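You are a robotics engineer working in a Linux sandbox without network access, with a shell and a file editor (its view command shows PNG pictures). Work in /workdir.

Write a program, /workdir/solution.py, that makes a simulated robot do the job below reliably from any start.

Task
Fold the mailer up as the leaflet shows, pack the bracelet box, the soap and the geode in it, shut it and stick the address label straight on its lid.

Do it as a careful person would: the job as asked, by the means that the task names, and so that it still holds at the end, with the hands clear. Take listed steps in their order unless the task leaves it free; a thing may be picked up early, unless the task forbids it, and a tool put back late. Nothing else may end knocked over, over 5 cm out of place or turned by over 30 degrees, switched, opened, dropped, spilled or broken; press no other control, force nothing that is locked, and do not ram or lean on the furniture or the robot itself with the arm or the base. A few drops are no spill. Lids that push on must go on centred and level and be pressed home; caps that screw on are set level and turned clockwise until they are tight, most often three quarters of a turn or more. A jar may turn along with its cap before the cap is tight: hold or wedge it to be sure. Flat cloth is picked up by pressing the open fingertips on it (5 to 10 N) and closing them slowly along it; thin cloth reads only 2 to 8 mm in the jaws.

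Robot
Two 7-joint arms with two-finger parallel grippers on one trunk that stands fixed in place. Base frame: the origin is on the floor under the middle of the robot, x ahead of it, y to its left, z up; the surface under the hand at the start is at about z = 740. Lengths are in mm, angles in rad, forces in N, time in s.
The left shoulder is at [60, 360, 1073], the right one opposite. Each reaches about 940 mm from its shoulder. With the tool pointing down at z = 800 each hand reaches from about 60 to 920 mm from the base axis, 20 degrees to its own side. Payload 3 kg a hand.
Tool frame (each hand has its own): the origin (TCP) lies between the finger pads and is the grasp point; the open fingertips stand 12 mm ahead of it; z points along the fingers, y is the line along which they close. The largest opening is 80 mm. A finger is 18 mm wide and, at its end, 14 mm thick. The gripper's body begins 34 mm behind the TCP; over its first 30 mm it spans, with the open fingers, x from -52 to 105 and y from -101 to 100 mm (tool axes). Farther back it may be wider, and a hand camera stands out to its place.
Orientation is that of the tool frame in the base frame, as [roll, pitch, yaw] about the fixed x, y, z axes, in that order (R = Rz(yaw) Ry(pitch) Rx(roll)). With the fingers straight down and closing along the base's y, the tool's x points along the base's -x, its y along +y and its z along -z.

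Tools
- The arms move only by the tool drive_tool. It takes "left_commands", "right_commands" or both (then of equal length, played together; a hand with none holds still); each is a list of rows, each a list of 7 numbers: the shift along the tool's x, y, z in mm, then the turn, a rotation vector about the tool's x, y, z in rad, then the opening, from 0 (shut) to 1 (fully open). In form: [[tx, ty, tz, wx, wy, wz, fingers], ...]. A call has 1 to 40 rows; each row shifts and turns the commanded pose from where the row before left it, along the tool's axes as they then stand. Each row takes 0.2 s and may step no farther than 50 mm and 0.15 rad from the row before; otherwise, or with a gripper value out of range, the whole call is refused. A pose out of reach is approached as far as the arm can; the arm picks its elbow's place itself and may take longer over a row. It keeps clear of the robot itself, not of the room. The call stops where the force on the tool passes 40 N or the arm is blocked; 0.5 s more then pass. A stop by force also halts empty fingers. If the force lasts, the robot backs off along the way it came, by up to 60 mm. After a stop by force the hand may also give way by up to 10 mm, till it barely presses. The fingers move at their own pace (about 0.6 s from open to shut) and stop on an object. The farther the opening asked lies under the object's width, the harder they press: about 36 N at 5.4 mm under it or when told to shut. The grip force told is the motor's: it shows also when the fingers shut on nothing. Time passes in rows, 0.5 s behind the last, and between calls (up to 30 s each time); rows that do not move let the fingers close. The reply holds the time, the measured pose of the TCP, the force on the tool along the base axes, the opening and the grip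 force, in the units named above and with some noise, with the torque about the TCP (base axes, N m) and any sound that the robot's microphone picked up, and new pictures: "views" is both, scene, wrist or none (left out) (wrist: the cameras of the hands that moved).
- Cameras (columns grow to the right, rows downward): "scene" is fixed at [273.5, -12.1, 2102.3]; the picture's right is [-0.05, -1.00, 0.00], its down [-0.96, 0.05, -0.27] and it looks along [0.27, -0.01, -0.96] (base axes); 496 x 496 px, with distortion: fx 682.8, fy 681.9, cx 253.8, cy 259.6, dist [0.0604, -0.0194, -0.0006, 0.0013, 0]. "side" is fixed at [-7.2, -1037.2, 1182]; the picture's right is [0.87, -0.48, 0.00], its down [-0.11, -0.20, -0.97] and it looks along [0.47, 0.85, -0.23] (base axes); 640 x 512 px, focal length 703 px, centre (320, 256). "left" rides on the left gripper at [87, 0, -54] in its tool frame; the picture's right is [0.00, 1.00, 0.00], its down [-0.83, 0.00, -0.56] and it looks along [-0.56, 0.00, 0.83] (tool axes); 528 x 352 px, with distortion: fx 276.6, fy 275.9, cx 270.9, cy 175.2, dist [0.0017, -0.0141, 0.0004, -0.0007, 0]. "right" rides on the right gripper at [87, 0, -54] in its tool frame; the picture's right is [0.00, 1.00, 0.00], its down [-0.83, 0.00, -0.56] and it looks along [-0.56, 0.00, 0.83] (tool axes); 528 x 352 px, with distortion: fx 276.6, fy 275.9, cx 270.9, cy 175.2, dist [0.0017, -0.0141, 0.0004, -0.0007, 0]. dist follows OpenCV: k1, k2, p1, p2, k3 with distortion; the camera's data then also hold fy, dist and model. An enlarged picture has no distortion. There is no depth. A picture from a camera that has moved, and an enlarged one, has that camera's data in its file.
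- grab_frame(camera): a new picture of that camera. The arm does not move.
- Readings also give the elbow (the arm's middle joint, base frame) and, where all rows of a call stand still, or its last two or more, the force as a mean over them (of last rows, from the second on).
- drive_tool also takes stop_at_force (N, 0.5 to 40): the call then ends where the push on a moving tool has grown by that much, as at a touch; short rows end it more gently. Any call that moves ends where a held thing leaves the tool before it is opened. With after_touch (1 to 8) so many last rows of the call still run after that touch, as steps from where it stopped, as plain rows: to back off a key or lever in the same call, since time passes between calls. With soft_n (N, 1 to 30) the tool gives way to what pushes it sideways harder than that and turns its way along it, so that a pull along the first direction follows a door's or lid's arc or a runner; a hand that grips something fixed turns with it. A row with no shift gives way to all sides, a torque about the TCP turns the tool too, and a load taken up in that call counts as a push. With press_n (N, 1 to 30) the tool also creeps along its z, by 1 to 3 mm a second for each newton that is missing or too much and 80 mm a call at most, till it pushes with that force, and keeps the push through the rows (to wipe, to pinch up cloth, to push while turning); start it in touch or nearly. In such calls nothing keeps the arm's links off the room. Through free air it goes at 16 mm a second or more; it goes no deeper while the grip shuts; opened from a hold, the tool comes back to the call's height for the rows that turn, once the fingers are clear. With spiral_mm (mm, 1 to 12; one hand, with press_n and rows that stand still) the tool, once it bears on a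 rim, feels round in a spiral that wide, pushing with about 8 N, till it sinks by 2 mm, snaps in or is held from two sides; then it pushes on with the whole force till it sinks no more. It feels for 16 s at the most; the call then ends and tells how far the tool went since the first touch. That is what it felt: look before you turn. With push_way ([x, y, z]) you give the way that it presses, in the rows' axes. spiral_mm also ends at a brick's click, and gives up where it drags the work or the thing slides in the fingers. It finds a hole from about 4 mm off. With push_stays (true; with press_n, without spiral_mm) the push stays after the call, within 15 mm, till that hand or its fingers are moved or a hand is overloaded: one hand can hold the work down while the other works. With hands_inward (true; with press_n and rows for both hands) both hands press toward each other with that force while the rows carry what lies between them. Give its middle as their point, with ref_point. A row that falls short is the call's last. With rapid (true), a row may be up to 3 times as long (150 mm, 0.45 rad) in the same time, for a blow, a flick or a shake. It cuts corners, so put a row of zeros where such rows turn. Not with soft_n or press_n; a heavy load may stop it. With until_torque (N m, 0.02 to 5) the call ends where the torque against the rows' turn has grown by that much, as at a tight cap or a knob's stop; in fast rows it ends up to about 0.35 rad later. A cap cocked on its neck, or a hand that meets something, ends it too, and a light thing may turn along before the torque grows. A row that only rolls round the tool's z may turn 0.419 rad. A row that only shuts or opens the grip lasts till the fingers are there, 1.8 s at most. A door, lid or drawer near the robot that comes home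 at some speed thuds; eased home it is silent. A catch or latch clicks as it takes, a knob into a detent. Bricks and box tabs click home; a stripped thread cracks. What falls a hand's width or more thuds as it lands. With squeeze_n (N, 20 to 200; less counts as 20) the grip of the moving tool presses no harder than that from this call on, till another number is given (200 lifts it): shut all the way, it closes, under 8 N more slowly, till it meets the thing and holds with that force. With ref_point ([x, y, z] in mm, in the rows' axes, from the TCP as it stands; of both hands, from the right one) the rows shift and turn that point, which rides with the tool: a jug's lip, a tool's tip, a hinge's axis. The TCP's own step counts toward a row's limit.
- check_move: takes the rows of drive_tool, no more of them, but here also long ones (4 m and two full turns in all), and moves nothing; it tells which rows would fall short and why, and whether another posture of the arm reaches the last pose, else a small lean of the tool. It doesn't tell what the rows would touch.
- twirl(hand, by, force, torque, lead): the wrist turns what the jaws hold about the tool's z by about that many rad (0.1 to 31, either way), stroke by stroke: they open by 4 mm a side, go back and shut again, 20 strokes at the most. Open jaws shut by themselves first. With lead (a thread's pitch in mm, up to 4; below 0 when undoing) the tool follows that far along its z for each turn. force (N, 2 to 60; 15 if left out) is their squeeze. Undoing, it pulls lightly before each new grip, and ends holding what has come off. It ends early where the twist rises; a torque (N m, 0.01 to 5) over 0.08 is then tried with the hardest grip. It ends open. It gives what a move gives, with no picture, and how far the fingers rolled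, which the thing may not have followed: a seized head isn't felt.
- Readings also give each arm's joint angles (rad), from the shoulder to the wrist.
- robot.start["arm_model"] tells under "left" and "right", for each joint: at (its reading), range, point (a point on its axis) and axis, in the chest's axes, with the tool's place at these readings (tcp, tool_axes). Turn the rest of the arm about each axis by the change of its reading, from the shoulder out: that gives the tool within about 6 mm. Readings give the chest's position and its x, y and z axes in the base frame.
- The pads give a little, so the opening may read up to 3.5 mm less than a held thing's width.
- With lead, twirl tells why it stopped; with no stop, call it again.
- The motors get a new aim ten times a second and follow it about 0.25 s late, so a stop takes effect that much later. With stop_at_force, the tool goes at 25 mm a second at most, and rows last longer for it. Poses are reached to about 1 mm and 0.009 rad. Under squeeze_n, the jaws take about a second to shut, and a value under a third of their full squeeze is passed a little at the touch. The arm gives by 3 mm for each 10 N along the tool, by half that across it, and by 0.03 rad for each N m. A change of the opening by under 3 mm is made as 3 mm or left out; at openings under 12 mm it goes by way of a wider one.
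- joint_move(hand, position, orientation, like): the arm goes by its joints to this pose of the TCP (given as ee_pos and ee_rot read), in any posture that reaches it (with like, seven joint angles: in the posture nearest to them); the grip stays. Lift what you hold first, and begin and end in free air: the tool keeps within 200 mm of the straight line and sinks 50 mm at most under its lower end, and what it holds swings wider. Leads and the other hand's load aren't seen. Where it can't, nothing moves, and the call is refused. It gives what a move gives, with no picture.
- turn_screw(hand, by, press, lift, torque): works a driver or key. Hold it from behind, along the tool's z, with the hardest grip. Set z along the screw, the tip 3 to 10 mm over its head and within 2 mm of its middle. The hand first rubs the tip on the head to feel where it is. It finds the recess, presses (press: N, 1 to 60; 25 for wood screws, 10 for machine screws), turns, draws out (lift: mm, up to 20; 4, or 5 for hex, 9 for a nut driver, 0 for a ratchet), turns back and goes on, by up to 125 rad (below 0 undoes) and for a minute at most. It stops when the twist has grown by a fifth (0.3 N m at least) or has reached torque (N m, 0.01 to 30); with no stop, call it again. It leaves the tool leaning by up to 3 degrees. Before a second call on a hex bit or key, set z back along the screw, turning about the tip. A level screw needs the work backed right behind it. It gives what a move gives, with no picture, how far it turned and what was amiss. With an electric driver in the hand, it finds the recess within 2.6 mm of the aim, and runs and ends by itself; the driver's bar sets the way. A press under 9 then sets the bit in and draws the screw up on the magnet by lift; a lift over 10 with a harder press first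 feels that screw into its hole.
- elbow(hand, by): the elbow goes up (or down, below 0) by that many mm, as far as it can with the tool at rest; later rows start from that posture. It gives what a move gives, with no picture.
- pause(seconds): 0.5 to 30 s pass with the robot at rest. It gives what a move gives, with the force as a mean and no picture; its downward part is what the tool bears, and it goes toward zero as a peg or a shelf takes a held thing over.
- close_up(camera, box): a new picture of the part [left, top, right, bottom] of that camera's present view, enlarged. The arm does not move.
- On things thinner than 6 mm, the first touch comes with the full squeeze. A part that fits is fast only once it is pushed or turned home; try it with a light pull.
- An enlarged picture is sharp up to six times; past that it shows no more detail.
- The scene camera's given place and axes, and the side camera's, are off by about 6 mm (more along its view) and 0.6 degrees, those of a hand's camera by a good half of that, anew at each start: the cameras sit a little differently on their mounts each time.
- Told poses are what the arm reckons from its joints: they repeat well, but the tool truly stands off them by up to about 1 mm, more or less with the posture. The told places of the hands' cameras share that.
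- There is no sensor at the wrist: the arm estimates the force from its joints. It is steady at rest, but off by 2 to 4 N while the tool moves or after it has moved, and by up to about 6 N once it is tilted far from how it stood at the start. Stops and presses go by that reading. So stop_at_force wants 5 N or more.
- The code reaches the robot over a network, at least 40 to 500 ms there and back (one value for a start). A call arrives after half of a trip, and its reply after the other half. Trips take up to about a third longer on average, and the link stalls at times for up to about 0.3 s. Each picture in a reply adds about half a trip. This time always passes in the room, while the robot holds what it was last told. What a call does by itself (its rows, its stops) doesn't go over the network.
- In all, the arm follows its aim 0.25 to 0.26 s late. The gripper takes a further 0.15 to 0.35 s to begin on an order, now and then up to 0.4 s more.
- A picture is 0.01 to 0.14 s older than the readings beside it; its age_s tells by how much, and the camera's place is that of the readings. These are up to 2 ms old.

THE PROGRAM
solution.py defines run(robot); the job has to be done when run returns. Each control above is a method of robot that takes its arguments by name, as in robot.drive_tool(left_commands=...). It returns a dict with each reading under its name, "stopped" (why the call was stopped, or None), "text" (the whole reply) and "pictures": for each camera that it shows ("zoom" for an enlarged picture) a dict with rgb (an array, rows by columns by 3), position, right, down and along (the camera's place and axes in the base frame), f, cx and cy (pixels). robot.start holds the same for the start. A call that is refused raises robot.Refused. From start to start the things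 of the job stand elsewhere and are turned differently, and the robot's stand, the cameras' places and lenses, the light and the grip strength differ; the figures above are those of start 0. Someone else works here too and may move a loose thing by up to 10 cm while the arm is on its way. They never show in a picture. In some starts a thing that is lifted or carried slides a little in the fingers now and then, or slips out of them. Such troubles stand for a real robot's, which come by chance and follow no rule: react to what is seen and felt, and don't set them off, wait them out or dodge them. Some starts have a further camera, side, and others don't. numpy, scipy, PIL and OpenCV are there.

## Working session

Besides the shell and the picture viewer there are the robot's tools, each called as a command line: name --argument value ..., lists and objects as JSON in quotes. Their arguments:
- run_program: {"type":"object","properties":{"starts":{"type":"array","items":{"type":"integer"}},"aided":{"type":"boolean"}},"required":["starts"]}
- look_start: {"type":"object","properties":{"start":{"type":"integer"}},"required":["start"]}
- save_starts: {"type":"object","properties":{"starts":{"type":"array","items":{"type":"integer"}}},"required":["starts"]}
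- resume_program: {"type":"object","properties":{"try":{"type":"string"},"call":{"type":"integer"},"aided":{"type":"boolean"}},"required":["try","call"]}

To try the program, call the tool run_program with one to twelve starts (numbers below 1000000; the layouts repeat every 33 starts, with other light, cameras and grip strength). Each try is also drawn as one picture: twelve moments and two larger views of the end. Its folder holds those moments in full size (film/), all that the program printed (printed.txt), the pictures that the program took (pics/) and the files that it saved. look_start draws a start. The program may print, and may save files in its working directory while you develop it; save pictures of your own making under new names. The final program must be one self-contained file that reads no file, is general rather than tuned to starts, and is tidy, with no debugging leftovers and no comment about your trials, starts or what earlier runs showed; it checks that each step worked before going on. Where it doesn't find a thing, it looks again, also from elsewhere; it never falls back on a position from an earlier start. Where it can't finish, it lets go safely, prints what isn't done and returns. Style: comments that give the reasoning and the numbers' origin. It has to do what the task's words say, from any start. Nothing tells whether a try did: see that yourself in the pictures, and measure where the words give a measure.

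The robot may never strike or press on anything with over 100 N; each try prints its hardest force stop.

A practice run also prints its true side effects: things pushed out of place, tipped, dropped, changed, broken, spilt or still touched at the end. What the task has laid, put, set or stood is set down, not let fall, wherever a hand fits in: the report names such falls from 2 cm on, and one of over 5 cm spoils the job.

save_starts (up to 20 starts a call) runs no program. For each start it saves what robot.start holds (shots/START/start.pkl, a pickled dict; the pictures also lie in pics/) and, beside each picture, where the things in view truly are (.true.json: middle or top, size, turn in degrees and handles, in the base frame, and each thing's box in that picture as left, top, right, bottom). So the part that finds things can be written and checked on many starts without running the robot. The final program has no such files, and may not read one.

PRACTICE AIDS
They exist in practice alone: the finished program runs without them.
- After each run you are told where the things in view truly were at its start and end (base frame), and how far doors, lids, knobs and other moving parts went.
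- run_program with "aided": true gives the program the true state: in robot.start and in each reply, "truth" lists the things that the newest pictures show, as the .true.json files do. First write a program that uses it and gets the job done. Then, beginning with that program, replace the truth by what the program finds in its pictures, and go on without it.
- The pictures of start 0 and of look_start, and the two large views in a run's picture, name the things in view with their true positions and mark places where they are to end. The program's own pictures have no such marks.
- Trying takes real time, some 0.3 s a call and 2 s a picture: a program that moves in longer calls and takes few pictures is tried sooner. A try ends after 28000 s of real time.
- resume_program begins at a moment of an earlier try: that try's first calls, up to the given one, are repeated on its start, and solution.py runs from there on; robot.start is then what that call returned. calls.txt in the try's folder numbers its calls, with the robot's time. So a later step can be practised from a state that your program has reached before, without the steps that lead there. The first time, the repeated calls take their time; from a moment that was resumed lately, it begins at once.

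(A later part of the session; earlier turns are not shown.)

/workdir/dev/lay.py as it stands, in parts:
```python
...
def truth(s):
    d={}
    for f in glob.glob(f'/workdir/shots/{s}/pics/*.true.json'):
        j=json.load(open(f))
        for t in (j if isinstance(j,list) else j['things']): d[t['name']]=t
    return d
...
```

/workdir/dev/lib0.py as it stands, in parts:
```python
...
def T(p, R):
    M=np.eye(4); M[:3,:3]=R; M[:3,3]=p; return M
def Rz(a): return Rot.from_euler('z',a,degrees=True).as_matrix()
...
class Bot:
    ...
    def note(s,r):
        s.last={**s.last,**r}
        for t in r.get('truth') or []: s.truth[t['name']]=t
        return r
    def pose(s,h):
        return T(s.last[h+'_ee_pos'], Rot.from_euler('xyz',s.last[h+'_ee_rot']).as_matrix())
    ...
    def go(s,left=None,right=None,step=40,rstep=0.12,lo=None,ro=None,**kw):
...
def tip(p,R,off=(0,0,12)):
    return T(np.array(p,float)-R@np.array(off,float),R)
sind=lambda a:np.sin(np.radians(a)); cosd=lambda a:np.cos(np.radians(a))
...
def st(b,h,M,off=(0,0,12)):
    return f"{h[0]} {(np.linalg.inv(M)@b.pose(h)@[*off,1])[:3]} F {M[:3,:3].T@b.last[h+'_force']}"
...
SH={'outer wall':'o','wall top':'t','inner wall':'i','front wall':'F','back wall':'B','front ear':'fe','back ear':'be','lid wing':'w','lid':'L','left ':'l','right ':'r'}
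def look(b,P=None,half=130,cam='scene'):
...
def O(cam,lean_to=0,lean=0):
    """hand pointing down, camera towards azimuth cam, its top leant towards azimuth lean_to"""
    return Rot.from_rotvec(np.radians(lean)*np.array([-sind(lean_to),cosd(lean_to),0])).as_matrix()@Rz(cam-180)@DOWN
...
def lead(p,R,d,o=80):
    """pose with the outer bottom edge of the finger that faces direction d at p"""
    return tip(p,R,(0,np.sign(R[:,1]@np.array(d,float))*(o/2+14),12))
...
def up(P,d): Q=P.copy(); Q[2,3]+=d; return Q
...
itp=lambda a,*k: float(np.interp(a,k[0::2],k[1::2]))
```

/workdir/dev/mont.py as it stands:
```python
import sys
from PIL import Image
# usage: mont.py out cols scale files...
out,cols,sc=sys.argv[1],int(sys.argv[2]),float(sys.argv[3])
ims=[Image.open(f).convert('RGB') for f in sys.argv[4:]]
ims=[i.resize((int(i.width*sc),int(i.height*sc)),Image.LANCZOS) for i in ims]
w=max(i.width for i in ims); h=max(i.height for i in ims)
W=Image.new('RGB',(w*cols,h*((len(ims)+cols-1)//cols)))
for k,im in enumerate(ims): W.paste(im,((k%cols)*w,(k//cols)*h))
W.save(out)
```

resume_program --try "021_start17" --call 16 --aided true

```text
start 17: the program ran to its end; ended at 84 s after 35 calls; force stops 0; side effects: mailer is still touched; picture: runs/024_start17/film.png
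truly, at the start (base frame, mm): mailer middle [602.0, 39.0, 741.0], turned -107.0 degrees; bracelet box middle [584.0, 470.0, 749.0], turned 92.0 degrees; mailer inside top [606.0, 38.0, 743.0], turned -107.0 degrees; soap middle [590.0, 311.0, 749.0], turned 177.0 degrees; geode middle [851.0, 270.0, 749.0], turned -89.0 degrees; address label middle [752.0, -299.0, 815.0], turned -84.0 degrees; mailer right front ear middle [490.0, -45.0, 741.0], turned to -0.0 degrees (shut 90.0, open 0.0); mailer right wall top middle [556.0, -109.0, 741.0], turned to 0.0 degrees (shut 90.0, open 0.0); mailer right outer wall middle [565.0, -78.0, 741.0], turned to -0.0 degrees (shut 90.0, open 0.0); mailer right inner wall middle [546.0, -139.0, 741.0], turned to 0.0 degrees (shut 90.0, open 0.0); mailer front wall middle [523.0, 64.0, 741.0], turned to 0.0 degrees (shut 90.0, open 0.0); mailer right back ear middle [646.0, -94.0, 741.0], turned to 0.0 degrees (shut 90.0, open 0.0); mailer left front ear middle [558.0, 172.0, 741.0], turned to -0.0 degrees (shut 90.0, open 0.0); mailer left inner wall middle [658.0, 217.0, 741.0], turned to 0.0 degrees (shut 90.0, open 0.0); candle cup middle [572.0, 656.0, 754.0], turned 90.0 degrees; mailer left wall top middle [648.0, 187.0, 741.0], turned to 0.0 degrees (shut 90.0, open 0.0)
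truly, at the end (base frame, mm): mailer middle [580.0, -95.0, 741.0], turned -2.0 degrees; bracelet box middle [584.0, 470.0, 749.0], turned 92.0 degrees; mailer inside top [580.0, -91.0, 743.0], turned -2.0 degrees; soap middle [590.0, 311.0, 749.0], turned 177.0 degrees; geode middle [851.0, 270.0, 749.0], turned -89.0 degrees; address label middle [752.0, -299.0, 815.0], turned -84.0 degrees; mailer front wall middle [578.0, -153.0, 770.0], turned to 81.8 degrees (shut 90.0, open 0.0); mailer back wall middle [582.0, -11.0, 742.0], turned to 0.1 degrees (shut 90.0, open 0.0); mailer left front ear middle [465.0, -150.0, 769.0], turned to -0.8 degrees (shut 90.0, open 0.0); mailer right front ear middle [692.0, -156.0, 769.0], turned to -0.8 degrees (shut 90.0, open 0.0); mailer left outer wall middle [457.0, -91.0, 742.0], turned to 0.0 degrees (shut 90.0, open 0.0); mailer right outer wall middle [702.0, -98.0, 741.0], turned to -0.0 degrees (shut 90.0, open 0.0); mailer left back ear middle [468.0, -10.0, 742.0], turned to 0.1 degrees (shut 90.0, open 0.0); mailer right back ear middle [696.0, -16.0, 742.0], turned to 0.1 degrees (shut 90.0, open 0.0); mailer lid middle [584.0, 70.0, 742.0], turned to 0.0 degrees (shut 90.0, open 0.0); mailer left wall top middle [425.0, -90.0, 742.0], turned to 0.0 degrees (shut 90.0, open 0.0)
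truly, parts that move: mailer right front ear turns from 90 (shut) to 0 (open) degrees: -0 at the start, -10.3 to 0.1 on the way, -0.8 at the end; mailer right wall top turns from 90 (shut) to 0 (open) degrees: 0 at the start, 0 to 0 on the way, 0 at the end; mailer right outer wall turns from 90 (shut) to 0 (open) degrees: -0 at the start, -0 to 0.1 on the way, -0 at the end; mailer right inner wall turns from 90 (shut) to 0 (open) degrees: 0 at the start, 0 to 0 on the way, 0 at the end; mailer front wall turns from 90 (shut) to 0 (open) degrees: 0 at the start, 0 to 139.8 on the way, 81.8 at the end; mailer right back ear turns from 90 (shut) to 0 (open) degrees: 0 at the start, 0 to 0.1 on the way, 0.1 at the end; mailer left front ear turns from 90 (shut) to 0 (open) degrees: -0 at the start, -10.3 to -0 on the way, -0.8 at the end; mailer left inner wall turns from 90 (shut) to 0 (open) degrees: 0 at the start, 0 to 0 on the way, 0 at the end
hold 44.5 r [  24.3 -129.5    0.5] F [-1.5  2.1  0.3] l [ 0.1 22.3  6.2] F [-5.3  3.3 22.2]  [([579.0, -95.0, 741.0], -2.0, 0)]
-2.0:0.8 -1.25:1.4 -0.5:2.0 0.25:2.6 1.0:4.4 1.75:5.3 2.5:6.7 F 53.6 r [  24.7 -123.5   15.2] F [ 2.8 -5.3 -3.9] l [ 0.4 22.2  6.3] F [-5.9  4.  22.6] F=14 [([580.0, -95.0, 742.0], -2.0, 0)]
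F 55.9 r [  24.4 -111.2   39.3] F [ 0.  -7.   1.2] l [ 0.4 22.3  6.2] F [-5.2  3.2 22.1] F=42 [([580.0, -95.0, 741.0], -2.0, 0)]
free 61.8 r [  24.1 -126.6   91.2] F [-1.2  1.  -0.4] l [ 0.4 22.3  6.2] F [-5.4  3.4 22.4] F=20 [([580.0, -95.0, 741.0], -2.0, 0)]
60 68.7 r [ -0.9 -86.6  37.2] F [-2.5 -3.5 -4.1] l [ 0.4 22.3  6.2] F [-5.3  4.  22.5] F=60 [([580.0, -95.0, 741.0], -2.0, 0)]
100 71.2 r [ -0.8 -54.7  43.4] F [-0.9 -2.2  1.5] l [ 0.4 22.3  6.2] F [-5.   2.5 21.8] F=101 [([580.0, -95.0, 741.0], -2.0, 0)]
141 74.0 r [ -1.2 -27.6  28.9] F [-3.4 -6.3  4.4] l [ 0.4 22.3  6.2] F [-4.8  3.2 21.8] F=139 lfe=-9 rfe=-9 [([580.0, -95.0, 741.0], -2.0, 0)]
back 83.0 r [ -0.6 -78.3  39.8] F [-0.6  0.8 -0.4] l [ 0.5 22.2  6.2] F [-4.9  2.9 22. ] F=82 lfe=-1 rfe=-1 [([580.0, -95.0, 741.0], -2.0, 0)]
```

```bash
cd /workdir
tail -1 runs/024_start17/calls.txt
cat > dev/e7.py <<'EOF'
def run(robot):
    b=Bot(robot); M=T([580,-95,740],Rz(-2)); b.open=dict(left=1,right=1)
    def rep(t,cam='side' if 0 else 'scene'): print(t,b.last['time'],st(b,'right',M),st(b,'left',M),look(b,P=[580,-40,780],cam=cam))
    b.truth['mailer']={'centre':[580,-95,780]}
    R0=O(180)
    def E(h,s,L,a,pre,dz=0):
        return M@lead([25,h+s*((L-pre)*cosd(a)+.9*sind(a)),1.5+(L-pre)*sind(a)-.9*cosd(a)+dz],R0,[0,-s,0],0)
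    K=lambda a,pre,dz=0:E(54,1,212.8,a,pre,dz)
    H=lambda s,v,z,lean=20: M@tip([0,v,z],O(90*s,90*s,lean),(8,0,12))
    U=lambda v,z,lean: M@tip([0,v,z],O(90,90,lean),(-8,0,12))
    def C(B,d,lean):
        a=np.cumsum([B,max(0,.55*B-5),.1*B]); e=np.array([54,1.5])+np.array([cosd(a),sind(a)])@[57.5,104,51.3]; c=max(a[2],90-lean)
        return U(*(e-d*np.array([cosd(c),sind(c)])),lean)
    b.go(left=up(b.cmd['left'],90),right=up(b.cmd['right'],70))
    b.go(left=[K(0,-8,90),K(0,-8,6)],right=[up(H(-1,-22,0,12),100),H(-1,-22,6,12)],lo=0,step=25); b.go(right=H(-1,-22,-8,12),left=K(0,-4),step=1.5); rep('hold')
    b.go(left=K(0,2.5),step=1.5); rep('pre')
    for A in ((1,2,4,6,9,12),(15,18,21,24)): b.go(left=[K(a,2.5) for a in A]); rep('K')
    robot.pause(seconds=2)
    b.go(left=[K(a,2.5) for a in (20,16)]+[K(15,-10),K(15,-15,30)],step=15); rep('free')
    b.go(left=[U(290,100,26),U(285,12,26),U(258,12,26)],lo=80,step=25); rep('under')
    for A in ((10,15,20,25,30),(36,42,48,54,60,66)):
        b.go(left=[C(a,15,itp(a,10,26,25,45)) for a in A]); rep(A[-1])
    for p in ((45,150),(55,100),(60,60),(58,46)):
        b.go(left=U(*p,45),step=15); rep(p)
EOF
cat dev/lib0.py dev/e7.py > solution.py
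```

```text
51 83.7 s close_up
```

resume_program --try "024_start17" --call 51 --aided true

```text
start 17: the program ran to its end; ended at 127 s after 39 calls; force stops 1, the hardest at 88 N; side effects: mailer is still touched; picture: runs/025_start17/film.png
truly, at the start (base frame, mm): mailer middle [602.0, 39.0, 741.0], turned -107.0 degrees; bracelet box middle [584.0, 470.0, 749.0], turned 92.0 degrees; mailer inside top [606.0, 38.0, 743.0], turned -107.0 degrees; soap middle [590.0, 311.0, 749.0], turned 177.0 degrees; geode middle [851.0, 270.0, 749.0], turned -89.0 degrees; address label middle [752.0, -299.0, 815.0], turned -84.0 degrees; mailer right front ear middle [490.0, -45.0, 741.0], turned to -0.0 degrees (shut 90.0, open 0.0); mailer right wall top middle [556.0, -109.0, 741.0], turned to 0.0 degrees (shut 90.0, open 0.0); mailer right outer wall middle [565.0, -78.0, 741.0], turned to -0.0 degrees (shut 90.0, open 0.0); mailer right inner wall middle [546.0, -139.0, 741.0], turned to 0.0 degrees (shut 90.0, open 0.0); mailer front wall middle [523.0, 64.0, 741.0], turned to 0.0 degrees (shut 90.0, open 0.0); mailer right back ear middle [646.0, -94.0, 741.0], turned to 0.0 degrees (shut 90.0, open 0.0); mailer left front ear middle [558.0, 172.0, 741.0], turned to -0.0 degrees (shut 90.0, open 0.0); mailer left inner wall middle [658.0, 217.0, 741.0], turned to 0.0 degrees (shut 90.0, open 0.0); candle cup middle [572.0, 656.0, 754.0], turned 90.0 degrees; mailer left wall top middle [648.0, 187.0, 741.0], turned to 0.0 degrees (shut 90.0, open 0.0)
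truly, at the end (base frame, mm): mailer middle [580.0, -94.0, 741.0], turned -2.0 degrees; bracelet box middle [584.0, 470.0, 749.0], turned 92.0 degrees; mailer inside top [580.0, -90.0, 743.0], turned -2.0 degrees; soap middle [590.0, 311.0, 749.0], turned 177.0 degrees; geode middle [851.0, 270.0, 749.0], turned -89.0 degrees; address label middle [752.0, -299.0, 815.0], turned -84.0 degrees; mailer front wall middle [579.0, -152.0, 770.0], turned to 81.7 degrees (shut 90.0, open 0.0); mailer back wall middle [583.0, -11.0, 741.0], turned to -0.0 degrees (shut 90.0, open 0.0); mailer lid middle [585.0, 70.0, 742.0], turned to 0.5 degrees (shut 90.0, open 0.0); mailer right front ear middle [692.0, -156.0, 769.0], turned to -0.8 degrees (shut 90.0, open 0.0); mailer left front ear middle [465.0, -149.0, 769.0], turned to -0.8 degrees (shut 90.0, open 0.0); mailer right back ear middle [696.0, -16.0, 742.0], turned to 0.1 degrees (shut 90.0, open 0.0); mailer right outer wall middle [703.0, -98.0, 742.0], turned to 0.0 degrees (shut 90.0, open 0.0); mailer left back ear middle [469.0, -10.0, 742.0], turned to 0.1 degrees (shut 90.0, open 0.0); mailer left outer wall middle [458.0, -91.0, 742.0], turned to 0.0 degrees (shut 90.0, open 0.0); mailer right lid wing middle [688.0, 68.0, 742.0], turned to 0.1 degrees (shut 90.0, open 0.0)
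truly, parts that move: mailer right front ear turns from 90 (shut) to 0 (open) degrees: -0 at the start, -10.3 to 0.1 on the way, -0.8 at the end; mailer right wall top turns from 90 (shut) to 0 (open) degrees: 0 at the start, 0 to 0 on the way, -0 at the end; mailer right outer wall turns from 90 (shut) to 0 (open) degrees: -0 at the start, -0 to 0.1 on the way, 0 at the end; mailer right inner wall turns from 90 (shut) to 0 (open) degrees: 0 at the start, 0 to 0 on the way, 0 at the end; mailer front wall turns from 90 (shut) to 0 (open) degrees: 0 at the start, 0 to 139.8 on the way, 81.7 at the end; mailer right back ear turns from 90 (shut) to 0 (open) degrees: 0 at the start, 0 to 0.1 on the way, 0.1 at the end; mailer left front ear turns from 90 (shut) to 0 (open) degrees: -0 at the start, -10.3 to -0 on the way, -0.8 at the end; mailer left inner wall turns from 90 (shut) to 0 (open) degrees: 0 at the start, 0 to 0 on the way, 0 at the end
STOP stopped in row 18 (left hand): the force on the tool passed its limit 
hold 93.3 r [  0.4 -13.8   4.7] F [-9.  -2.9 24.3] l [ 25.  285.5   0.9] F [ 0.1  1.2 -0.5] F=82 lfe=-1 rfe=-1 [([580.0, -94.0, 741.0], -2.0, 0)]
pre 95.8 r [  0.6 -13.9   4.7] F [-8.8 -3.  24.3] l [ 24.8 282.8   0.7] F [ 0.5  8.  -0.2] F=82 lfe=-1 rfe=-1 [([580.0, -94.0, 741.0], -2.0, 0)]
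K 98.6 r [  0.7 -14.    4.7] F [-8.1 -2.9 23.2] l [ 25.  277.4  44.2] F [ 1.   7.9 -1.5] B=6 F=82 L=8 lfe=-1 rfe=-1 tuck flap=2 [([580.0, -94.0, 741.0], -2.0, 0)]
K 100.9 r [  0.7 -14.    4.7] F [-8.5 -3.  24.2] l [ 25.1 263.   87.1] F [-1.5  8.1 -0.7] B=12 F=82 L=14 lfe=-1 rfe=-1 tuck flap=5 [([580.0, -94.0, 741.0], -2.0, 0)]
free 107.2 r [  0.8 -14.1   4.7] F [-8.5 -3.2 24.5] l [ 25.3 288.1  89.1] F [-1.   0.1 -1.9] F=82 lfe=-1 rfe=-1 tuck flap=1 [([580.0, -94.0, 741.0], -2.0, 0)]
under 112.7 r [  1.  -14.    4.9] F [-7.2 -3.  23.9] l [  0.8 265.5   8. ] F [ 1.6  0.5 -1.5] F=82 L=0 lfe=-1 rfe=-1 tuck flap=1 [([580.0, -94.0, 741.0], -2.0, 0)]
30 115.3 r [  1.  -14.    4.9] F [-7.  -3.  23.8] l [  0.6 213.7 118.9] F [ 2.1  0.9 -0.1] F=82 L=0 lfe=-1 rfe=-1 tuck flap=1 [([580.0, -94.0, 741.0], -2.0, 0)]
66 118.0 r [  1.1 -14.    4.9] F [-6.8 -2.3 24. ] l [  1.7  60.9 186.2] F [1.9 2.4 0. ] F=82 lfe=-1 rfe=-1 [([580.0, -94.0, 741.0], -2.0, 0)]
(45, 150) 120.3 r [  1.1 -13.9   4.9] F [-7.1 -3.4 23.7] l [  0.9  50.  144.5] F [ 3.1 -0.2 -0.1] F=82 lfe=-1 rfe=-1 [([580.0, -94.0, 741.0], -2.0, 0)]
(55, 100) 122.7 r [  1.2 -13.9   4.9] F [-7.7 -3.8 24.6] l [ 1.1 60.3 94.2] F [-0.8  1.  -0.4] F=82 L=0 lfe=-1 rfe=-1 [([580.0, -94.0, 741.0], -2.0, 0)]
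(60, 60) 124.8 r [  1.2 -13.9   4.9] F [-7.1 -3.5 23.9] l [ 0.3 65.1 54.2] F [2.5 0.3 0. ] F=82 L=0 lfe=-1 rfe=-1 [([580.0, -94.0, 741.0], -2.0, 0)]
(58, 46) 126.5 r [  1.2 -13.9   4.9] F [-7.2 -3.5 23.9] l [ 1.4 63.5 40.3] F [-0.   1.   1.3] F=82 L=0 lfe=-1 rfe=-1 [([580.0, -94.0, 741.0], -2.0, 0)]
```

```bash
cd /workdir
sed -n 50,58p runs/025_start17/calls.txt; ls runs/025_start17/film; python3 dev/mont.py pics/m.png 3 0.8 $(ls runs/025_start17/film/*.png | head -3)
```

```text
50 83.3 s grab_frame
51 83.7 s close_up
52 85.3 s drive_tool
53 89.9 s drive_tool
54 93.3 s drive_tool
55 93.5 s grab_frame
56 93.9 s close_up
57 95.8 s drive_tool
58 96.1 s grab_frame
00_37s.png
01_50s.png
02_62s.png
03_74s.png
04_90s.png
05_96s.png
06_101s.png
07_107s.png
08_116s.png
09_121s.png
10_125s.png
11_127s.png
```

View /workdir/pics/m.png

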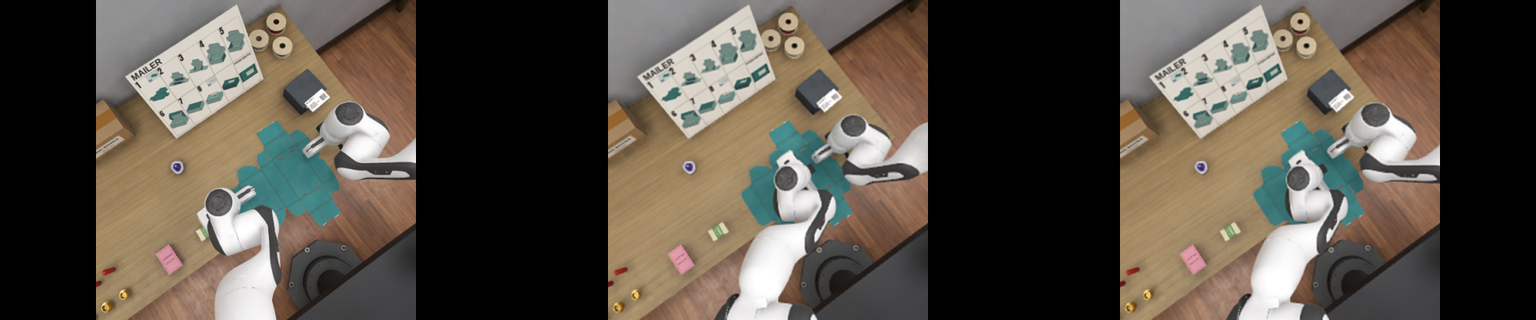

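```bash
cd /workdir; python3 - <<'EOF'
s=open('dev/e7.py').read()
s=s.replace("E(54,1,212.8,a,pre,dz)","E(111.5,1,155.3,a,pre,dz)")
s=s.replace("""b.go(left=[K(0,-8,90),K(0,-8,6)],right=[up(H(-1,-22,0,12),100),H(-1,-22,6,12)],lo=0,step=25);""","""b.go(left=K(0,-8,90),right=up(H(-1,-22,0,12),100),lo=0); b.go(left=[K(0,-8,z) for z in (20,12,8,6)],right=[H(-1,-22,z,12) for z in (20,12,8,6)],step=20);""")
s=s.replace("((1,2,4,6,9,12),(15,18,21,24))","((1,2,4,6,9,12,15,18,21,24),(28,32,36,40,44,48))")
s=s.replace("[K(a,2.5) for a in (20,16)]+[K(15,-10),K(15,-15,30)]","[K(a,2.5) for a in (42,36,30)]+[K(28,-10),K(28,-20,20)]")
s=s.replace("[U(290,100,26),U(285,12,26),U(258,12,26)]","[U(290,100,26),U(285,25,26),U(255,25,26)]")
s=s.replace("max(0,.55*B-5)","max(20,20+.4*(B-10))").replace("(10,15,20,25,30)","(2,6,10,15,20,25,30)").replace("itp(a,10,26,25,45)","itp(a,0,26,15,45)").replace("(36,42,48,54,60,66)","(36,42,48,54,60)")
open('dev/e7.py','w').write(s)
EOF
cat dev/lib0.py dev/e7.py > solution.py
```

```text
(no output)
```

resume_program --try "024_start17" --call 51 --aided true

```text
start 17: the program ran to its end; ended at 130 s after 40 calls; force stops 0; side effects: mailer is still touched; mailer lid is still touched; picture: runs/026_start17/film.png
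truly, at the start (base frame, mm): mailer middle [602.0, 39.0, 741.0], turned -107.0 degrees; bracelet box middle [584.0, 470.0, 749.0], turned 92.0 degrees; mailer inside top [606.0, 38.0, 743.0], turned -107.0 degrees; soap middle [590.0, 311.0, 749.0], turned 177.0 degrees; geode middle [851.0, 270.0, 749.0], turned -89.0 degrees; address label middle [752.0, -299.0, 815.0], turned -84.0 degrees; mailer right front ear middle [490.0, -45.0, 741.0], turned to -0.0 degrees (shut 90.0, open 0.0); mailer right wall top middle [556.0, -109.0, 741.0], turned to 0.0 degrees (shut 90.0, open 0.0); mailer right outer wall middle [565.0, -78.0, 741.0], turned to -0.0 degrees (shut 90.0, open 0.0); mailer right inner wall middle [546.0, -139.0, 741.0], turned to 0.0 degrees (shut 90.0, open 0.0); mailer front wall middle [523.0, 64.0, 741.0], turned to 0.0 degrees (shut 90.0, open 0.0); mailer right back ear middle [646.0, -94.0, 741.0], turned to 0.0 degrees (shut 90.0, open 0.0); mailer left front ear middle [558.0, 172.0, 741.0], turned to -0.0 degrees (shut 90.0, open 0.0); mailer left inner wall middle [658.0, 217.0, 741.0], turned to 0.0 degrees (shut 90.0, open 0.0); candle cup middle [572.0, 656.0, 754.0], turned 90.0 degrees; mailer left wall top middle [648.0, 187.0, 741.0], turned to 0.0 degrees (shut 90.0, open 0.0)
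truly, at the end (base frame, mm): mailer middle [581.0, -94.0, 741.0], turned -2.0 degrees; bracelet box middle [584.0, 470.0, 749.0], turned 92.0 degrees; mailer inside top [581.0, -90.0, 743.0], turned -2.0 degrees; soap middle [590.0, 311.0, 749.0], turned 177.0 degrees; geode middle [851.0, 270.0, 749.0], turned -89.0 degrees; address label middle [752.0, -299.0, 815.0], turned -84.0 degrees; mailer back wall middle [583.0, -11.0, 741.0], turned to -0.0 degrees (shut 90.0, open 0.0); mailer front wall middle [580.0, -152.0, 770.0], turned to 81.7 degrees (shut 90.0, open 0.0); mailer lid middle [586.0, 70.0, 745.0], turned to 3.3 degrees (shut 90.0, open 0.0); mailer left back ear middle [470.0, -9.0, 742.0], turned to 0.1 degrees (shut 90.0, open 0.0); mailer left front ear middle [466.0, -149.0, 769.0], turned to -0.8 degrees (shut 90.0, open 0.0); mailer right front ear middle [693.0, -155.0, 769.0], turned to -0.8 degrees (shut 90.0, open 0.0); mailer right back ear middle [697.0, -15.0, 742.0], turned to 0.1 degrees (shut 90.0, open 0.0); mailer left outer wall middle [459.0, -91.0, 742.0], turned to 0.0 degrees (shut 90.0, open 0.0); mailer right outer wall middle [704.0, -97.0, 742.0], turned to 0.0 degrees (shut 90.0, open 0.0); mailer left lid wing middle [483.0, 74.0, 745.0], turned to 0.1 degrees (shut 90.0, open 0.0)
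truly, parts that move: mailer right front ear turns from 90 (shut) to 0 (open) degrees: -0 at the start, -0.8 to -0 on the way, -0.8 at the end; mailer right wall top turns from 90 (shut) to 0 (open) degrees: 0 at the start, 0 to 0 on the way, -0 at the end; mailer right outer wall turns from 90 (shut) to 0 (open) degrees: -0 at the start, -0 to -0 on the way, 0 at the end; mailer right inner wall turns from 90 (shut) to 0 (open) degrees: 0 at the start, 0 to 0 on the way, 0 at the end; mailer front wall turns from 90 (shut) to 0 (open) degrees: 0 at the start, 0 to 81.8 on the way, 81.7 at the end; mailer right back ear turns from 90 (shut) to 0 (open) degrees: 0 at the start, 0 to 0.1 on the way, 0.1 at the end; mailer left front ear turns from 90 (shut) to 0 (open) degrees: -0 at the start, -0.8 to -0 on the way, -0.8 at the end; mailer left inner wall turns from 90 (shut) to 0 (open) degrees: 0 at the start, 0 to 0 on the way, 0 at the end
hold 94.5 r [ -0.5 -14.5   4.8] F [-9.1 -4.1 26.1] l [ 23.7 289.5   0.5] F [-9.   8.5 27.9] F=82 lfe=-1 rfe=-1 [([580.0, -94.0, 741.0], -2.0, 0)]
pre 97.1 r [ -0.4 -14.6   4.8] F [-8.9 -4.4 26.2] l [ 23.8 289.2   0.5] F [-12.9  21.   30.5] F=82 lfe=-1 rfe=-1 [([580.0, -94.0, 741.0], -2.0, 0)]
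K 100.7 r [ -0.  -14.9   4.8] F [-9.7 -5.4 27.6] l [ 25.1 273.5  53.1] F [ 1.4 16.1  1.3] B=3 F=82 L=12 lfe=-1 rfe=-1 tuck flap=8 [([580.0, -94.0, 741.0], -2.0, 0)]
K 103.4 r [  0.  -15.1   4.8] F [-8.9 -4.7 26.7] l [ 25.2 232.3 106. ] F [2.  7.7 2.4] F=82 L=32 lfe=-1 rfe=-1 tuck flap=39 [([580.0, -94.0, 741.0], -2.0, 0)]
free 109.5 r [  0.4 -14.8   5. ] F [-8.7 -5.2 27. ] l [ 23.5 281.7  92.9] F [-0.2 -0.5 -0.9] F=82 L=11 lfe=-1 rfe=-1 tuck flap=18 [([581.0, -94.0, 741.0], -2.0, 0)]
under 115.1 r [  0.6 -14.7   5. ] F [-8.3 -4.5 26.9] l [ -2.2 263.4  11. ] F [0.7 0.4 0.4] F=82 L=11 lfe=-1 rfe=-1 tuck flap=18 [([581.0, -94.0, 741.0], -2.0, 0)]
30 118.0 r [  0.7 -14.7   5. ] F [-8.2 -4.1 27.1] l [ -2.  183.8 134.2] F [ 1.4  2.7 -0.3] B=16 F=82 L=40 lfe=-1 rfe=-1 tuck flap=23 [([581.0, -94.0, 741.0], -2.0, 0)]
60 120.5 r [  0.8 -14.7   5. ] F [-8.  -3.9 26.8] l [ -1.5  61.1 172.5] F [ 1.6 -0.  -0.6] B=1 F=82 L=34 lfe=-1 rfe=-1 [([581.0, -94.0, 741.0], -2.0, 0)]
(45, 150) 122.7 r [  0.7 -14.8   4.8] F [-8.1 -4.3 27.1] l [ -1.5  51.2 134.6] F [-1.1  1.5  0. ] B=1 F=82 L=34 lfe=-1 rfe=-1 [([581.0, -94.0, 741.0], -2.0, 0)]
(55, 100) 125.0 r [  0.7 -14.8   4.8] F [-7.3 -4.1 26. ] l [-2.2 61.  83.2] F [1.8 1.9 2.1] B=1 F=82 L=34 lfe=-1 rfe=-1 tuck flap=19 [([581.0, -94.0, 741.0], -2.0, 0)]
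(60, 60) 127.3 r [  0.8 -14.8   4.8] F [-7.1 -4.  25.9] l [-1.7 65.8 44.3] F [1.5 0.7 0.7] F=82 L=14 lfe=-1 rfe=-1 [([581.0, -94.0, 741.0], -2.0, 0)]
(58, 46) 129.1 r [  0.8 -14.8   4.8] F [-7.6 -4.6 27.1] l [-1.2 64.6 30.6] F [0.1 0.2 1.1] F=82 L=3 lfe=-1 rfe=-1 [([581.0, -94.0, 741.0], -2.0, 0)]
```

```bash
cd /workdir
cat >> dev/lib0.py <<'EOF'
def sync(b):
    for h in ('left','right'): b.cmd[h]=b.pose(h)
def hinges(b,cams=('scene',)):
    d={}; m=''
    for c in cams:
        for t in b.note(b.r.grab_frame(camera=c)).get('truth') or []:
            if 'now' in t:
                n=t['name'][7:]
                for k,v in SH.items(): n=n.replace(k,v)
                d[n.replace(' flap','')]=t['now']
            if t['name']=='mailer': m=f"[{t['centre'][0]:.0f},{t['centre'][1]:.0f},{t['centre'][2]:.0f} y{t['yaw']:.0f} t{t['tilt']}]"
    b.ang=d
    return ' '.join(f'{n}={v:.0f}' for n,v in sorted(d.items()) if abs(v)>1.4 or n in 'BL')+' '+m
def land(b,dz=(20,12,7),**P):
    b.go(**{h:[up(p,d) for d in dz] for h,p in P.items()},step=25); b.go(**P,step=1.5)
EOF
cat > dev/e7.py <<'EOF'
def run(robot):
    b=Bot(robot); M=T([580,-95,740],Rz(-2)); b.open=dict(left=1,right=1)
    def rep(t,c=('right','scene')): print(t,b.last['time'],st(b,'left',M),hinges(b,c))
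    R0=O(180)
    def E(h,s,L,a,pre,dz=0):
        return M@lead([25,h+s*((L-pre)*cosd(a)+.9*sind(a)),1.5+(L-pre)*sind(a)-.9*cosd(a)+dz],R0,[0,-s,0],0)
    K=lambda a,pre,dz=0:E(111.5,1,155.3,a,pre,dz)
    H=lambda s,v,z,lean=20: M@tip([0,v,z],O(90*s,90*s,lean),(8,0,12))
    U=lambda v,z,lean: M@tip([0,v,z],O(90,90,lean),(-8,0,12))
    b.go(left=up(b.cmd['left'],90),right=up(b.cmd['right'],70)); sync(b)
    b.go(left=K(0,-8,90),right=H(-1,-22,100,12),lo=0); land(b,left=K(0,-6),right=H(-1,-22,2,12)); b.go(right=H(-1,-22,-8,12),step=2.5)
    b.go(left=K(0,2.5),step=1.5); rep('pre')
    for A in ((1,2,4,6,9,12,15,18,21,24),(28,32,36,40,44,48)): b.go(left=[K(a,2.5) for a in A]); rep('K')
    robot.pause(seconds=2)
    b.go(left=[K(a,2.5) for a in (42,36,30)]+[K(28,-10),K(28,-20,20)],step=15); rep('free')
    b.go(left=[U(295,100,26),U(285,20,28),U(262,20,28)],lo=80,step=25); rep('under')
    for ps in ([(248,30,33),(238,50,45),(222,72,45)],[(200,92,45),(170,108,45)],[(140,112,45),(115,100,45)],[(100,80,45),(92,58,45)],[(80,46,45),(66,46,45),(55,46,45)]):
        b.go(left=[U(*p) for p in ps],step=15); rep(ps[-1])
EOF
cat dev/lib0.py dev/e7.py > solution.py
```

```text
(no output)
```

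resume_program --try "024_start17" --call 51 --aided true

```text
start 17: the program ran to its end; ended at 128 s after 36 calls; force stops 0; side effects: mailer is still touched; mailer lid is still touched; mailer flap is still touched; picture: runs/027_start17/film.png
truly, at the start (base frame, mm): mailer middle [602.0, 39.0, 741.0], turned -107.0 degrees; bracelet box middle [584.0, 470.0, 749.0], turned 92.0 degrees; mailer inside top [606.0, 38.0, 743.0], turned -107.0 degrees; soap middle [590.0, 311.0, 749.0], turned 177.0 degrees; geode middle [851.0, 270.0, 749.0], turned -89.0 degrees; address label middle [752.0, -299.0, 815.0], turned -84.0 degrees; mailer right front ear middle [490.0, -45.0, 741.0], turned to -0.0 degrees (shut 90.0, open 0.0); mailer right wall top middle [556.0, -109.0, 741.0], turned to 0.0 degrees (shut 90.0, open 0.0); mailer right outer wall middle [565.0, -78.0, 741.0], turned to -0.0 degrees (shut 90.0, open 0.0); mailer right inner wall middle [546.0, -139.0, 741.0], turned to 0.0 degrees (shut 90.0, open 0.0); mailer front wall middle [523.0, 64.0, 741.0], turned to 0.0 degrees (shut 90.0, open 0.0); mailer right back ear middle [646.0, -94.0, 741.0], turned to 0.0 degrees (shut 90.0, open 0.0); mailer left front ear middle [558.0, 172.0, 741.0], turned to -0.0 degrees (shut 90.0, open 0.0); mailer left inner wall middle [658.0, 217.0, 741.0], turned to 0.0 degrees (shut 90.0, open 0.0); candle cup middle [572.0, 656.0, 754.0], turned 90.0 degrees; mailer left wall top middle [648.0, 187.0, 741.0], turned to 0.0 degrees (shut 90.0, open 0.0)
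truly, at the end (base frame, mm): mailer middle [583.0, -101.0, 741.0], turned -2.0 degrees; bracelet box middle [584.0, 470.0, 749.0], turned 92.0 degrees; mailer inside top [583.0, -97.0, 743.0], turned -2.0 degrees; soap middle [590.0, 311.0, 749.0], turned 177.0 degrees; geode middle [851.0, 270.0, 749.0], turned -89.0 degrees; address label middle [752.0, -299.0, 815.0], turned -84.0 degrees; mailer lid middle [585.0, -28.0, 785.0], turned to 128.7 degrees (shut 90.0, open 0.0); mailer front wall middle [582.0, -159.0, 770.0], turned to 81.6 degrees (shut 90.0, open 0.0); mailer back wall middle [586.0, -18.0, 745.0], turned to 7.5 degrees (shut 90.0, open 0.0); mailer tuck flap middle [584.0, -80.0, 843.0], turned to -11.8 degrees (shut 90.0, open 0.0); mailer left lid wing middle [482.0, -25.0, 786.0], turned to 0.1 degrees (shut 90.0, open 0.0); mailer right lid wing middle [689.0, -31.0, 786.0], turned to 0.1 degrees (shut 90.0, open 0.0); mailer left front ear middle [468.0, -156.0, 769.0], turned to -0.8 degrees (shut 90.0, open 0.0); mailer left back ear middle [472.0, -16.0, 745.0], turned to 0.1 degrees (shut 90.0, open 0.0); mailer right back ear middle [699.0, -23.0, 745.0], turned to 0.1 degrees (shut 90.0, open 0.0); mailer right front ear middle [695.0, -163.0, 769.0], turned to -0.8 degrees (shut 90.0, open 0.0)
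truly, parts that move: mailer right front ear turns from 90 (shut) to 0 (open) degrees: -0 at the start, -0.8 to -0 on the way, -0.8 at the end; mailer right wall top turns from 90 (shut) to 0 (open) degrees: 0 at the start, 0 to 0 on the way, 0 at the end; mailer right outer wall turns from 90 (shut) to 0 (open) degrees: -0 at the start, -0 to -0 on the way, 0 at the end; mailer right inner wall turns from 90 (shut) to 0 (open) degrees: 0 at the start, 0 to 0 on the way, 0 at the end; mailer front wall turns from 90 (shut) to 0 (open) degrees: 0 at the start, 0 to 81.8 on the way, 81.6 at the end; mailer right back ear turns from 90 (shut) to 0 (open) degrees: 0 at the start, 0 to 0.1 on the way, 0.1 at the end; mailer left front ear turns from 90 (shut) to 0 (open) degrees: -0 at the start, -0.8 to -0 on the way, -0.8 at the end; mailer left inner wall turns from 90 (shut) to 0 (open) degrees: 0 at the start, 0 to 0 on the way, 0 at the end
pre 96.9 l [ 24.3 282.6   1.4] F [0.4 8.3 0.1] B=0 F=82 L=0 [580,-94,741 y-2 t0]
K 100.4 l [ 25.5 271.   64.1] F [-0.1  9.6 -1.2] B=7 F=82 L=12 tuck=5 [580,-94,741 y-2 t0]
K 103.2 l [ 25.4 231.9 117.1] F [-0.9  6.6  1.4] B=1 F=82 L=44 tuck=8 [580,-94,741 y-2 t0]
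free 109.3 l [ 24.  281.2 104.2] F [-0.6 -0.9 -0.6] B=-0 F=82 L=20 [581,-94,741 y-2 t0]
under 114.6 l [ -0.8 269.9  16.2] F [ 1.3  0.5 -1.3] B=-0 F=82 L=20 [581,-94,741 y-2 t0]
(222, 72, 45) 117.4 l [ -0.8 228.6  66.7] F [ 2.3  1.6 -2. ] B=4 F=82 L=30 [581,-94,741 y-2 t0]
(170, 108, 45) 119.9 l [ -0.8 176.9 103. ] F [ 2.9  1.7 -1.5] B=14 F=82 L=44 tuck=2 [581,-94,741 y-2 t0]
(115, 100, 45) 122.5 l [ -0.3 122.8  96.2] F [0.4 4.  0.1] B=7 F=82 L=82 [581,-94,741 y-2 t0]
(92, 58, 45) 124.8 l [-0.4 99.6 53.5] F [1.8 3.5 2.3] B=9 F=82 L=104 [581,-94,741 y-2 t0]
(55, 46, 45) 127.2 l [ 3.2 73.9 41.7] F [-0.4 26.2  2.9] B=8 F=82 L=129 tuck=-12 [583,-101,741 y-2 t0]
```

```bash
cd /workdir
python3 - <<'EOF'
s=open('dev/e7.py').read()
s=s.replace("E(111.5,1,155.3,a,pre,dz)","E(215.5,1,51.3,a,pre,dz)")
s=s.replace("((1,2,4,6,9,12,15,18,21,24),(28,32,36,40,44,48))","((3,7,12,18),(24,30),(36,42,48))").replace("K(a,2.5) for a in A","K(a,itp(a,0,2,20,0,48,0)) for a in A").replace("K(0,2.5)","K(0,2)")
s=s.replace("[K(a,2.5) for a in (42,36,30)]+[K(28,-10),K(28,-20,20)]","[K(a,0) for a in (42,36,30)]+[K(28,-10),K(28,-15,40)]")
s=s.replace("[U(295,100,26),U(285,20,28),U(262,20,28)]","[U(285,70,26),U(280,20,26),U(275,11,26),U(260,11,26)]")
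i=s.index("    for ps in")
s=s[:i]+'''    Q=lambda a,r: U(54+r*cosd(a),r*sind(a),itp(r*sind(a),11,26,45,45))
    for ps in ([(5,205),(8,202),(12,198)],[(18,194),(24,190),(30,186)],[(38,183),(46,180)],[(54,177),(62,174)],[(70,170),(78,165)],[(82,130),(82,100)],[(80,70),(78,48)]):
        b.go(left=[Q(*p) for p in ps],step=15); rep(ps[-1])
'''
open('dev/e7.py','w').write(s)
EOF
cat dev/lib0.py dev/e7.py > solution.py
```

```text
(no output)
```

resume_program --try "024_start17" --call 51 --aided true

```text
start 17: the program ran to its end; ended at 133 s after 45 calls; force stops 0; side effects: mailer is still touched; picture: runs/028_start17/film.png
truly, at the start (base frame, mm): mailer middle [602.0, 39.0, 741.0], turned -107.0 degrees; bracelet box middle [584.0, 470.0, 749.0], turned 92.0 degrees; mailer inside top [606.0, 38.0, 743.0], turned -107.0 degrees; soap middle [590.0, 311.0, 749.0], turned 177.0 degrees; geode middle [851.0, 270.0, 749.0], turned -89.0 degrees; address label middle [752.0, -299.0, 815.0], turned -84.0 degrees; mailer right front ear middle [490.0, -45.0, 741.0], turned to -0.0 degrees (shut 90.0, open 0.0); mailer right wall top middle [556.0, -109.0, 741.0], turned to 0.0 degrees (shut 90.0, open 0.0); mailer right outer wall middle [565.0, -78.0, 741.0], turned to -0.0 degrees (shut 90.0, open 0.0); mailer right inner wall middle [546.0, -139.0, 741.0], turned to 0.0 degrees (shut 90.0, open 0.0); mailer front wall middle [523.0, 64.0, 741.0], turned to 0.0 degrees (shut 90.0, open 0.0); mailer right back ear middle [646.0, -94.0, 741.0], turned to 0.0 degrees (shut 90.0, open 0.0); mailer left front ear middle [558.0, 172.0, 741.0], turned to -0.0 degrees (shut 90.0, open 0.0); mailer left inner wall middle [658.0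, 217.0, 741.0], turned to 0.0 degrees (shut 90.0, open 0.0); candle cup middle [572.0, 656.0, 754.0], turned 90.0 degrees; mailer left wall top middle [648.0, 187.0, 741.0], turned to 0.0 degrees (shut 90.0, open 0.0)
truly, at the end (base frame, mm): mailer middle [581.0, -96.0, 741.0], turned -2.0 degrees; bracelet box middle [584.0, 470.0, 749.0], turned 92.0 degrees; mailer inside top [581.0, -92.0, 743.0], turned -2.0 degrees; soap middle [589.0, 311.0, 749.0], turned 177.0 degrees; geode middle [851.0, 270.0, 749.0], turned -89.0 degrees; address label middle [752.0, -299.0, 815.0], turned -84.0 degrees; mailer front wall middle [579.0, -154.0, 770.0], turned to 81.7 degrees (shut 90.0, open 0.0); mailer back wall middle [584.0, -13.0, 742.0], turned to 0.1 degrees (shut 90.0, open 0.0); mailer lid middle [586.0, 68.0, 742.0], turned to -0.1 degrees (shut 90.0, open 0.0); mailer right front ear middle [693.0, -158.0, 769.0], turned to -0.8 degrees (shut 90.0, open 0.0); mailer left front ear middle [466.0, -151.0, 769.0], turned to -0.8 degrees (shut 90.0, open 0.0); mailer left back ear middle [470.0, -11.0, 742.0], turned to 0.1 degrees (shut 90.0, open 0.0); mailer right outer wall middle [704.0, -100.0, 742.0], turned to 0.0 degrees (shut 90.0, open 0.0); mailer left outer wall middle [459.0, -92.0, 741.0], turned to 0.0 degrees (shut 90.0, open 0.0); mailer right back ear middle [697.0, -18.0, 742.0], turned to 0.1 degrees (shut 90.0, open 0.0); mailer left lid wing middle [483.0, 72.0, 742.0], turned to 0.1 degrees (shut 90.0, open 0.0)
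truly, parts that move: mailer right front ear turns from 90 (shut) to 0 (open) degrees: -0 at the start, -0.8 to -0 on the way, -0.8 at the end; mailer right wall top turns from 90 (shut) to 0 (open) degrees: 0 at the start, 0 to 0 on the way, -0 at the end; mailer right outer wall turns from 90 (shut) to 0 (open) degrees: -0 at the start, -0 to -0 on the way, 0 at the end; mailer right inner wall turns from 90 (shut) to 0 (open) degrees: 0 at the start, 0 to 0 on the way, 0 at the end; mailer front wall turns from 90 (shut) to 0 (open) degrees: 0 at the start, 0 to 81.8 on the way, 81.7 at the end; mailer right back ear turns from 90 (shut) to 0 (open) degrees: 0 at the start, 0 to 0.1 on the way, 0.1 at the end; mailer left front ear turns from 90 (shut) to 0 (open) degrees: -0 at the start, -0.8 to -0 on the way, -0.8 at the end; mailer left inner wall turns from 90 (shut) to 0 (open) degrees: 0 at the start, 0 to 0 on the way, 0 at the end
pre 96.9 l [ 24.6 282.7   1.5] F [ 0.8  7.5 -0.7] B=0 F=82 L=0 [580,-94,741 y-2 t0]
K 99.2 l [ 25.  281.8  17. ] F [ 0.7  8.1 -1.5] B=2 F=82 L=3 [580,-94,741 y-2 t0]
K 101.2 l [ 24.8 280.2  26.8] F [ 1.4 10.5 -2.2] B=3 F=82 L=5 [580,-94,741 y-2 t0]
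K 103.3 l [ 26.4 274.   40. ] F [ 2.7 15.7  0.5] B=2 F=82 L=10 tuck=8 [580,-97,741 y-2 t0]
free 109.0 l [ 24.1 289.4  72.5] F [ 1.6 -0.7 -2.9] B=0 F=82 L=-0 [581,-97,741 y-2 t0]
under 114.3 l [ -0.2 268.2   7.8] F [-0.8  1.2 -1.4] B=0 F=82 L=-0 [581,-96,741 y-2 t0]
(12, 198) 116.7 l [ -0.8 254.3  36.2] F [1.6 2.1 0.1] B=0 F=82 L=-0 [581,-96,741 y-2 t0]
(30, 186) 119.5 l [ -1.2 221.6  88.1] F [ 1.3  0.2 -1. ] B=0 F=82 L=-0 [581,-96,741 y-2 t0]
(46, 180) 121.9 l [ -0.5 185.3 124.2] F [ 2.7  1.9 -0.3] B=0 F=82 L=-0 [581,-96,741 y-2 t0]
(62, 174) 124.2 l [ -1.3 141.8 148.8] F [ 3.2  0.7 -1.1] B=0 F=82 L=-0 [581,-96,741 y-2 t0]
(78, 165) 126.5 l [ -0.8  94.7 156.3] F [0.5 1.8 0.2] B=0 F=82 [581,-96,741 y-2 t0]
(82, 100) 129.1 l [-0.5 74.2 94.3] F [ 0.2 -0.1  0.2] B=0 F=82 L=-0 [581,-96,741 y-2 t0]
(78, 48) 131.6 l [-0.2 70.1 42.1] F [-0.   0.6  1.9] B=0 F=82 L=-0 [581,-96,741 y-2 t0]
```

```bash
cd /workdir
python3 - <<'EOF'
s=open('dev/e7.py').read()
s=s.replace("R0,[0,-s,0],0)","R0,[0,-s,0],80)")
s=s.replace("b.go(left=K(0,-8,90),right=H(-1,-22,100,12),lo=0); land(b,left=K(0,-6),right=H(-1,-22,2,12)); b.go(right=H(-1,-22,-8,12),step=2.5)",
 "b.go(left=K(0,-8,90),right=H(-1,-22,110,22)); b.go(right=H(-1,145,110,22)); land(b,left=K(0,-6),right=H(-1,145,2,22)); b.go(right=H(-1,145,-8,22),step=2.5)")
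s=s.replace("itp(a,0,2,20,0,48,0)","2").replace("[K(a,0) for a in (42,36,30)]","[K(a,2) for a in (42,36,30)]").replace("((3,7,12,18),(24,30),(36,42,48))","((3,7,12,18),(24,30,36,42,48))")
s=s.replace("    b.go(left=[U(285,70,26)","    b.go(right=[H(-1,145,110,22),H(-1,-22,110,12)]); land(b,right=H(-1,-22,2,12)); b.go(right=H(-1,-22,-8,12),step=2.5)\n    b.go(left=[U(285,70,26)")
s=s.replace("U(280,20,26),U(275,11,26),U(260,11,26)","U(274,20,24),U(272,10,24),U(260,10,24)")
open('dev/e7.py','w').write(s)
EOF
cat dev/lib0.py dev/e7.py > solution.py
```

```text
(no output)
```

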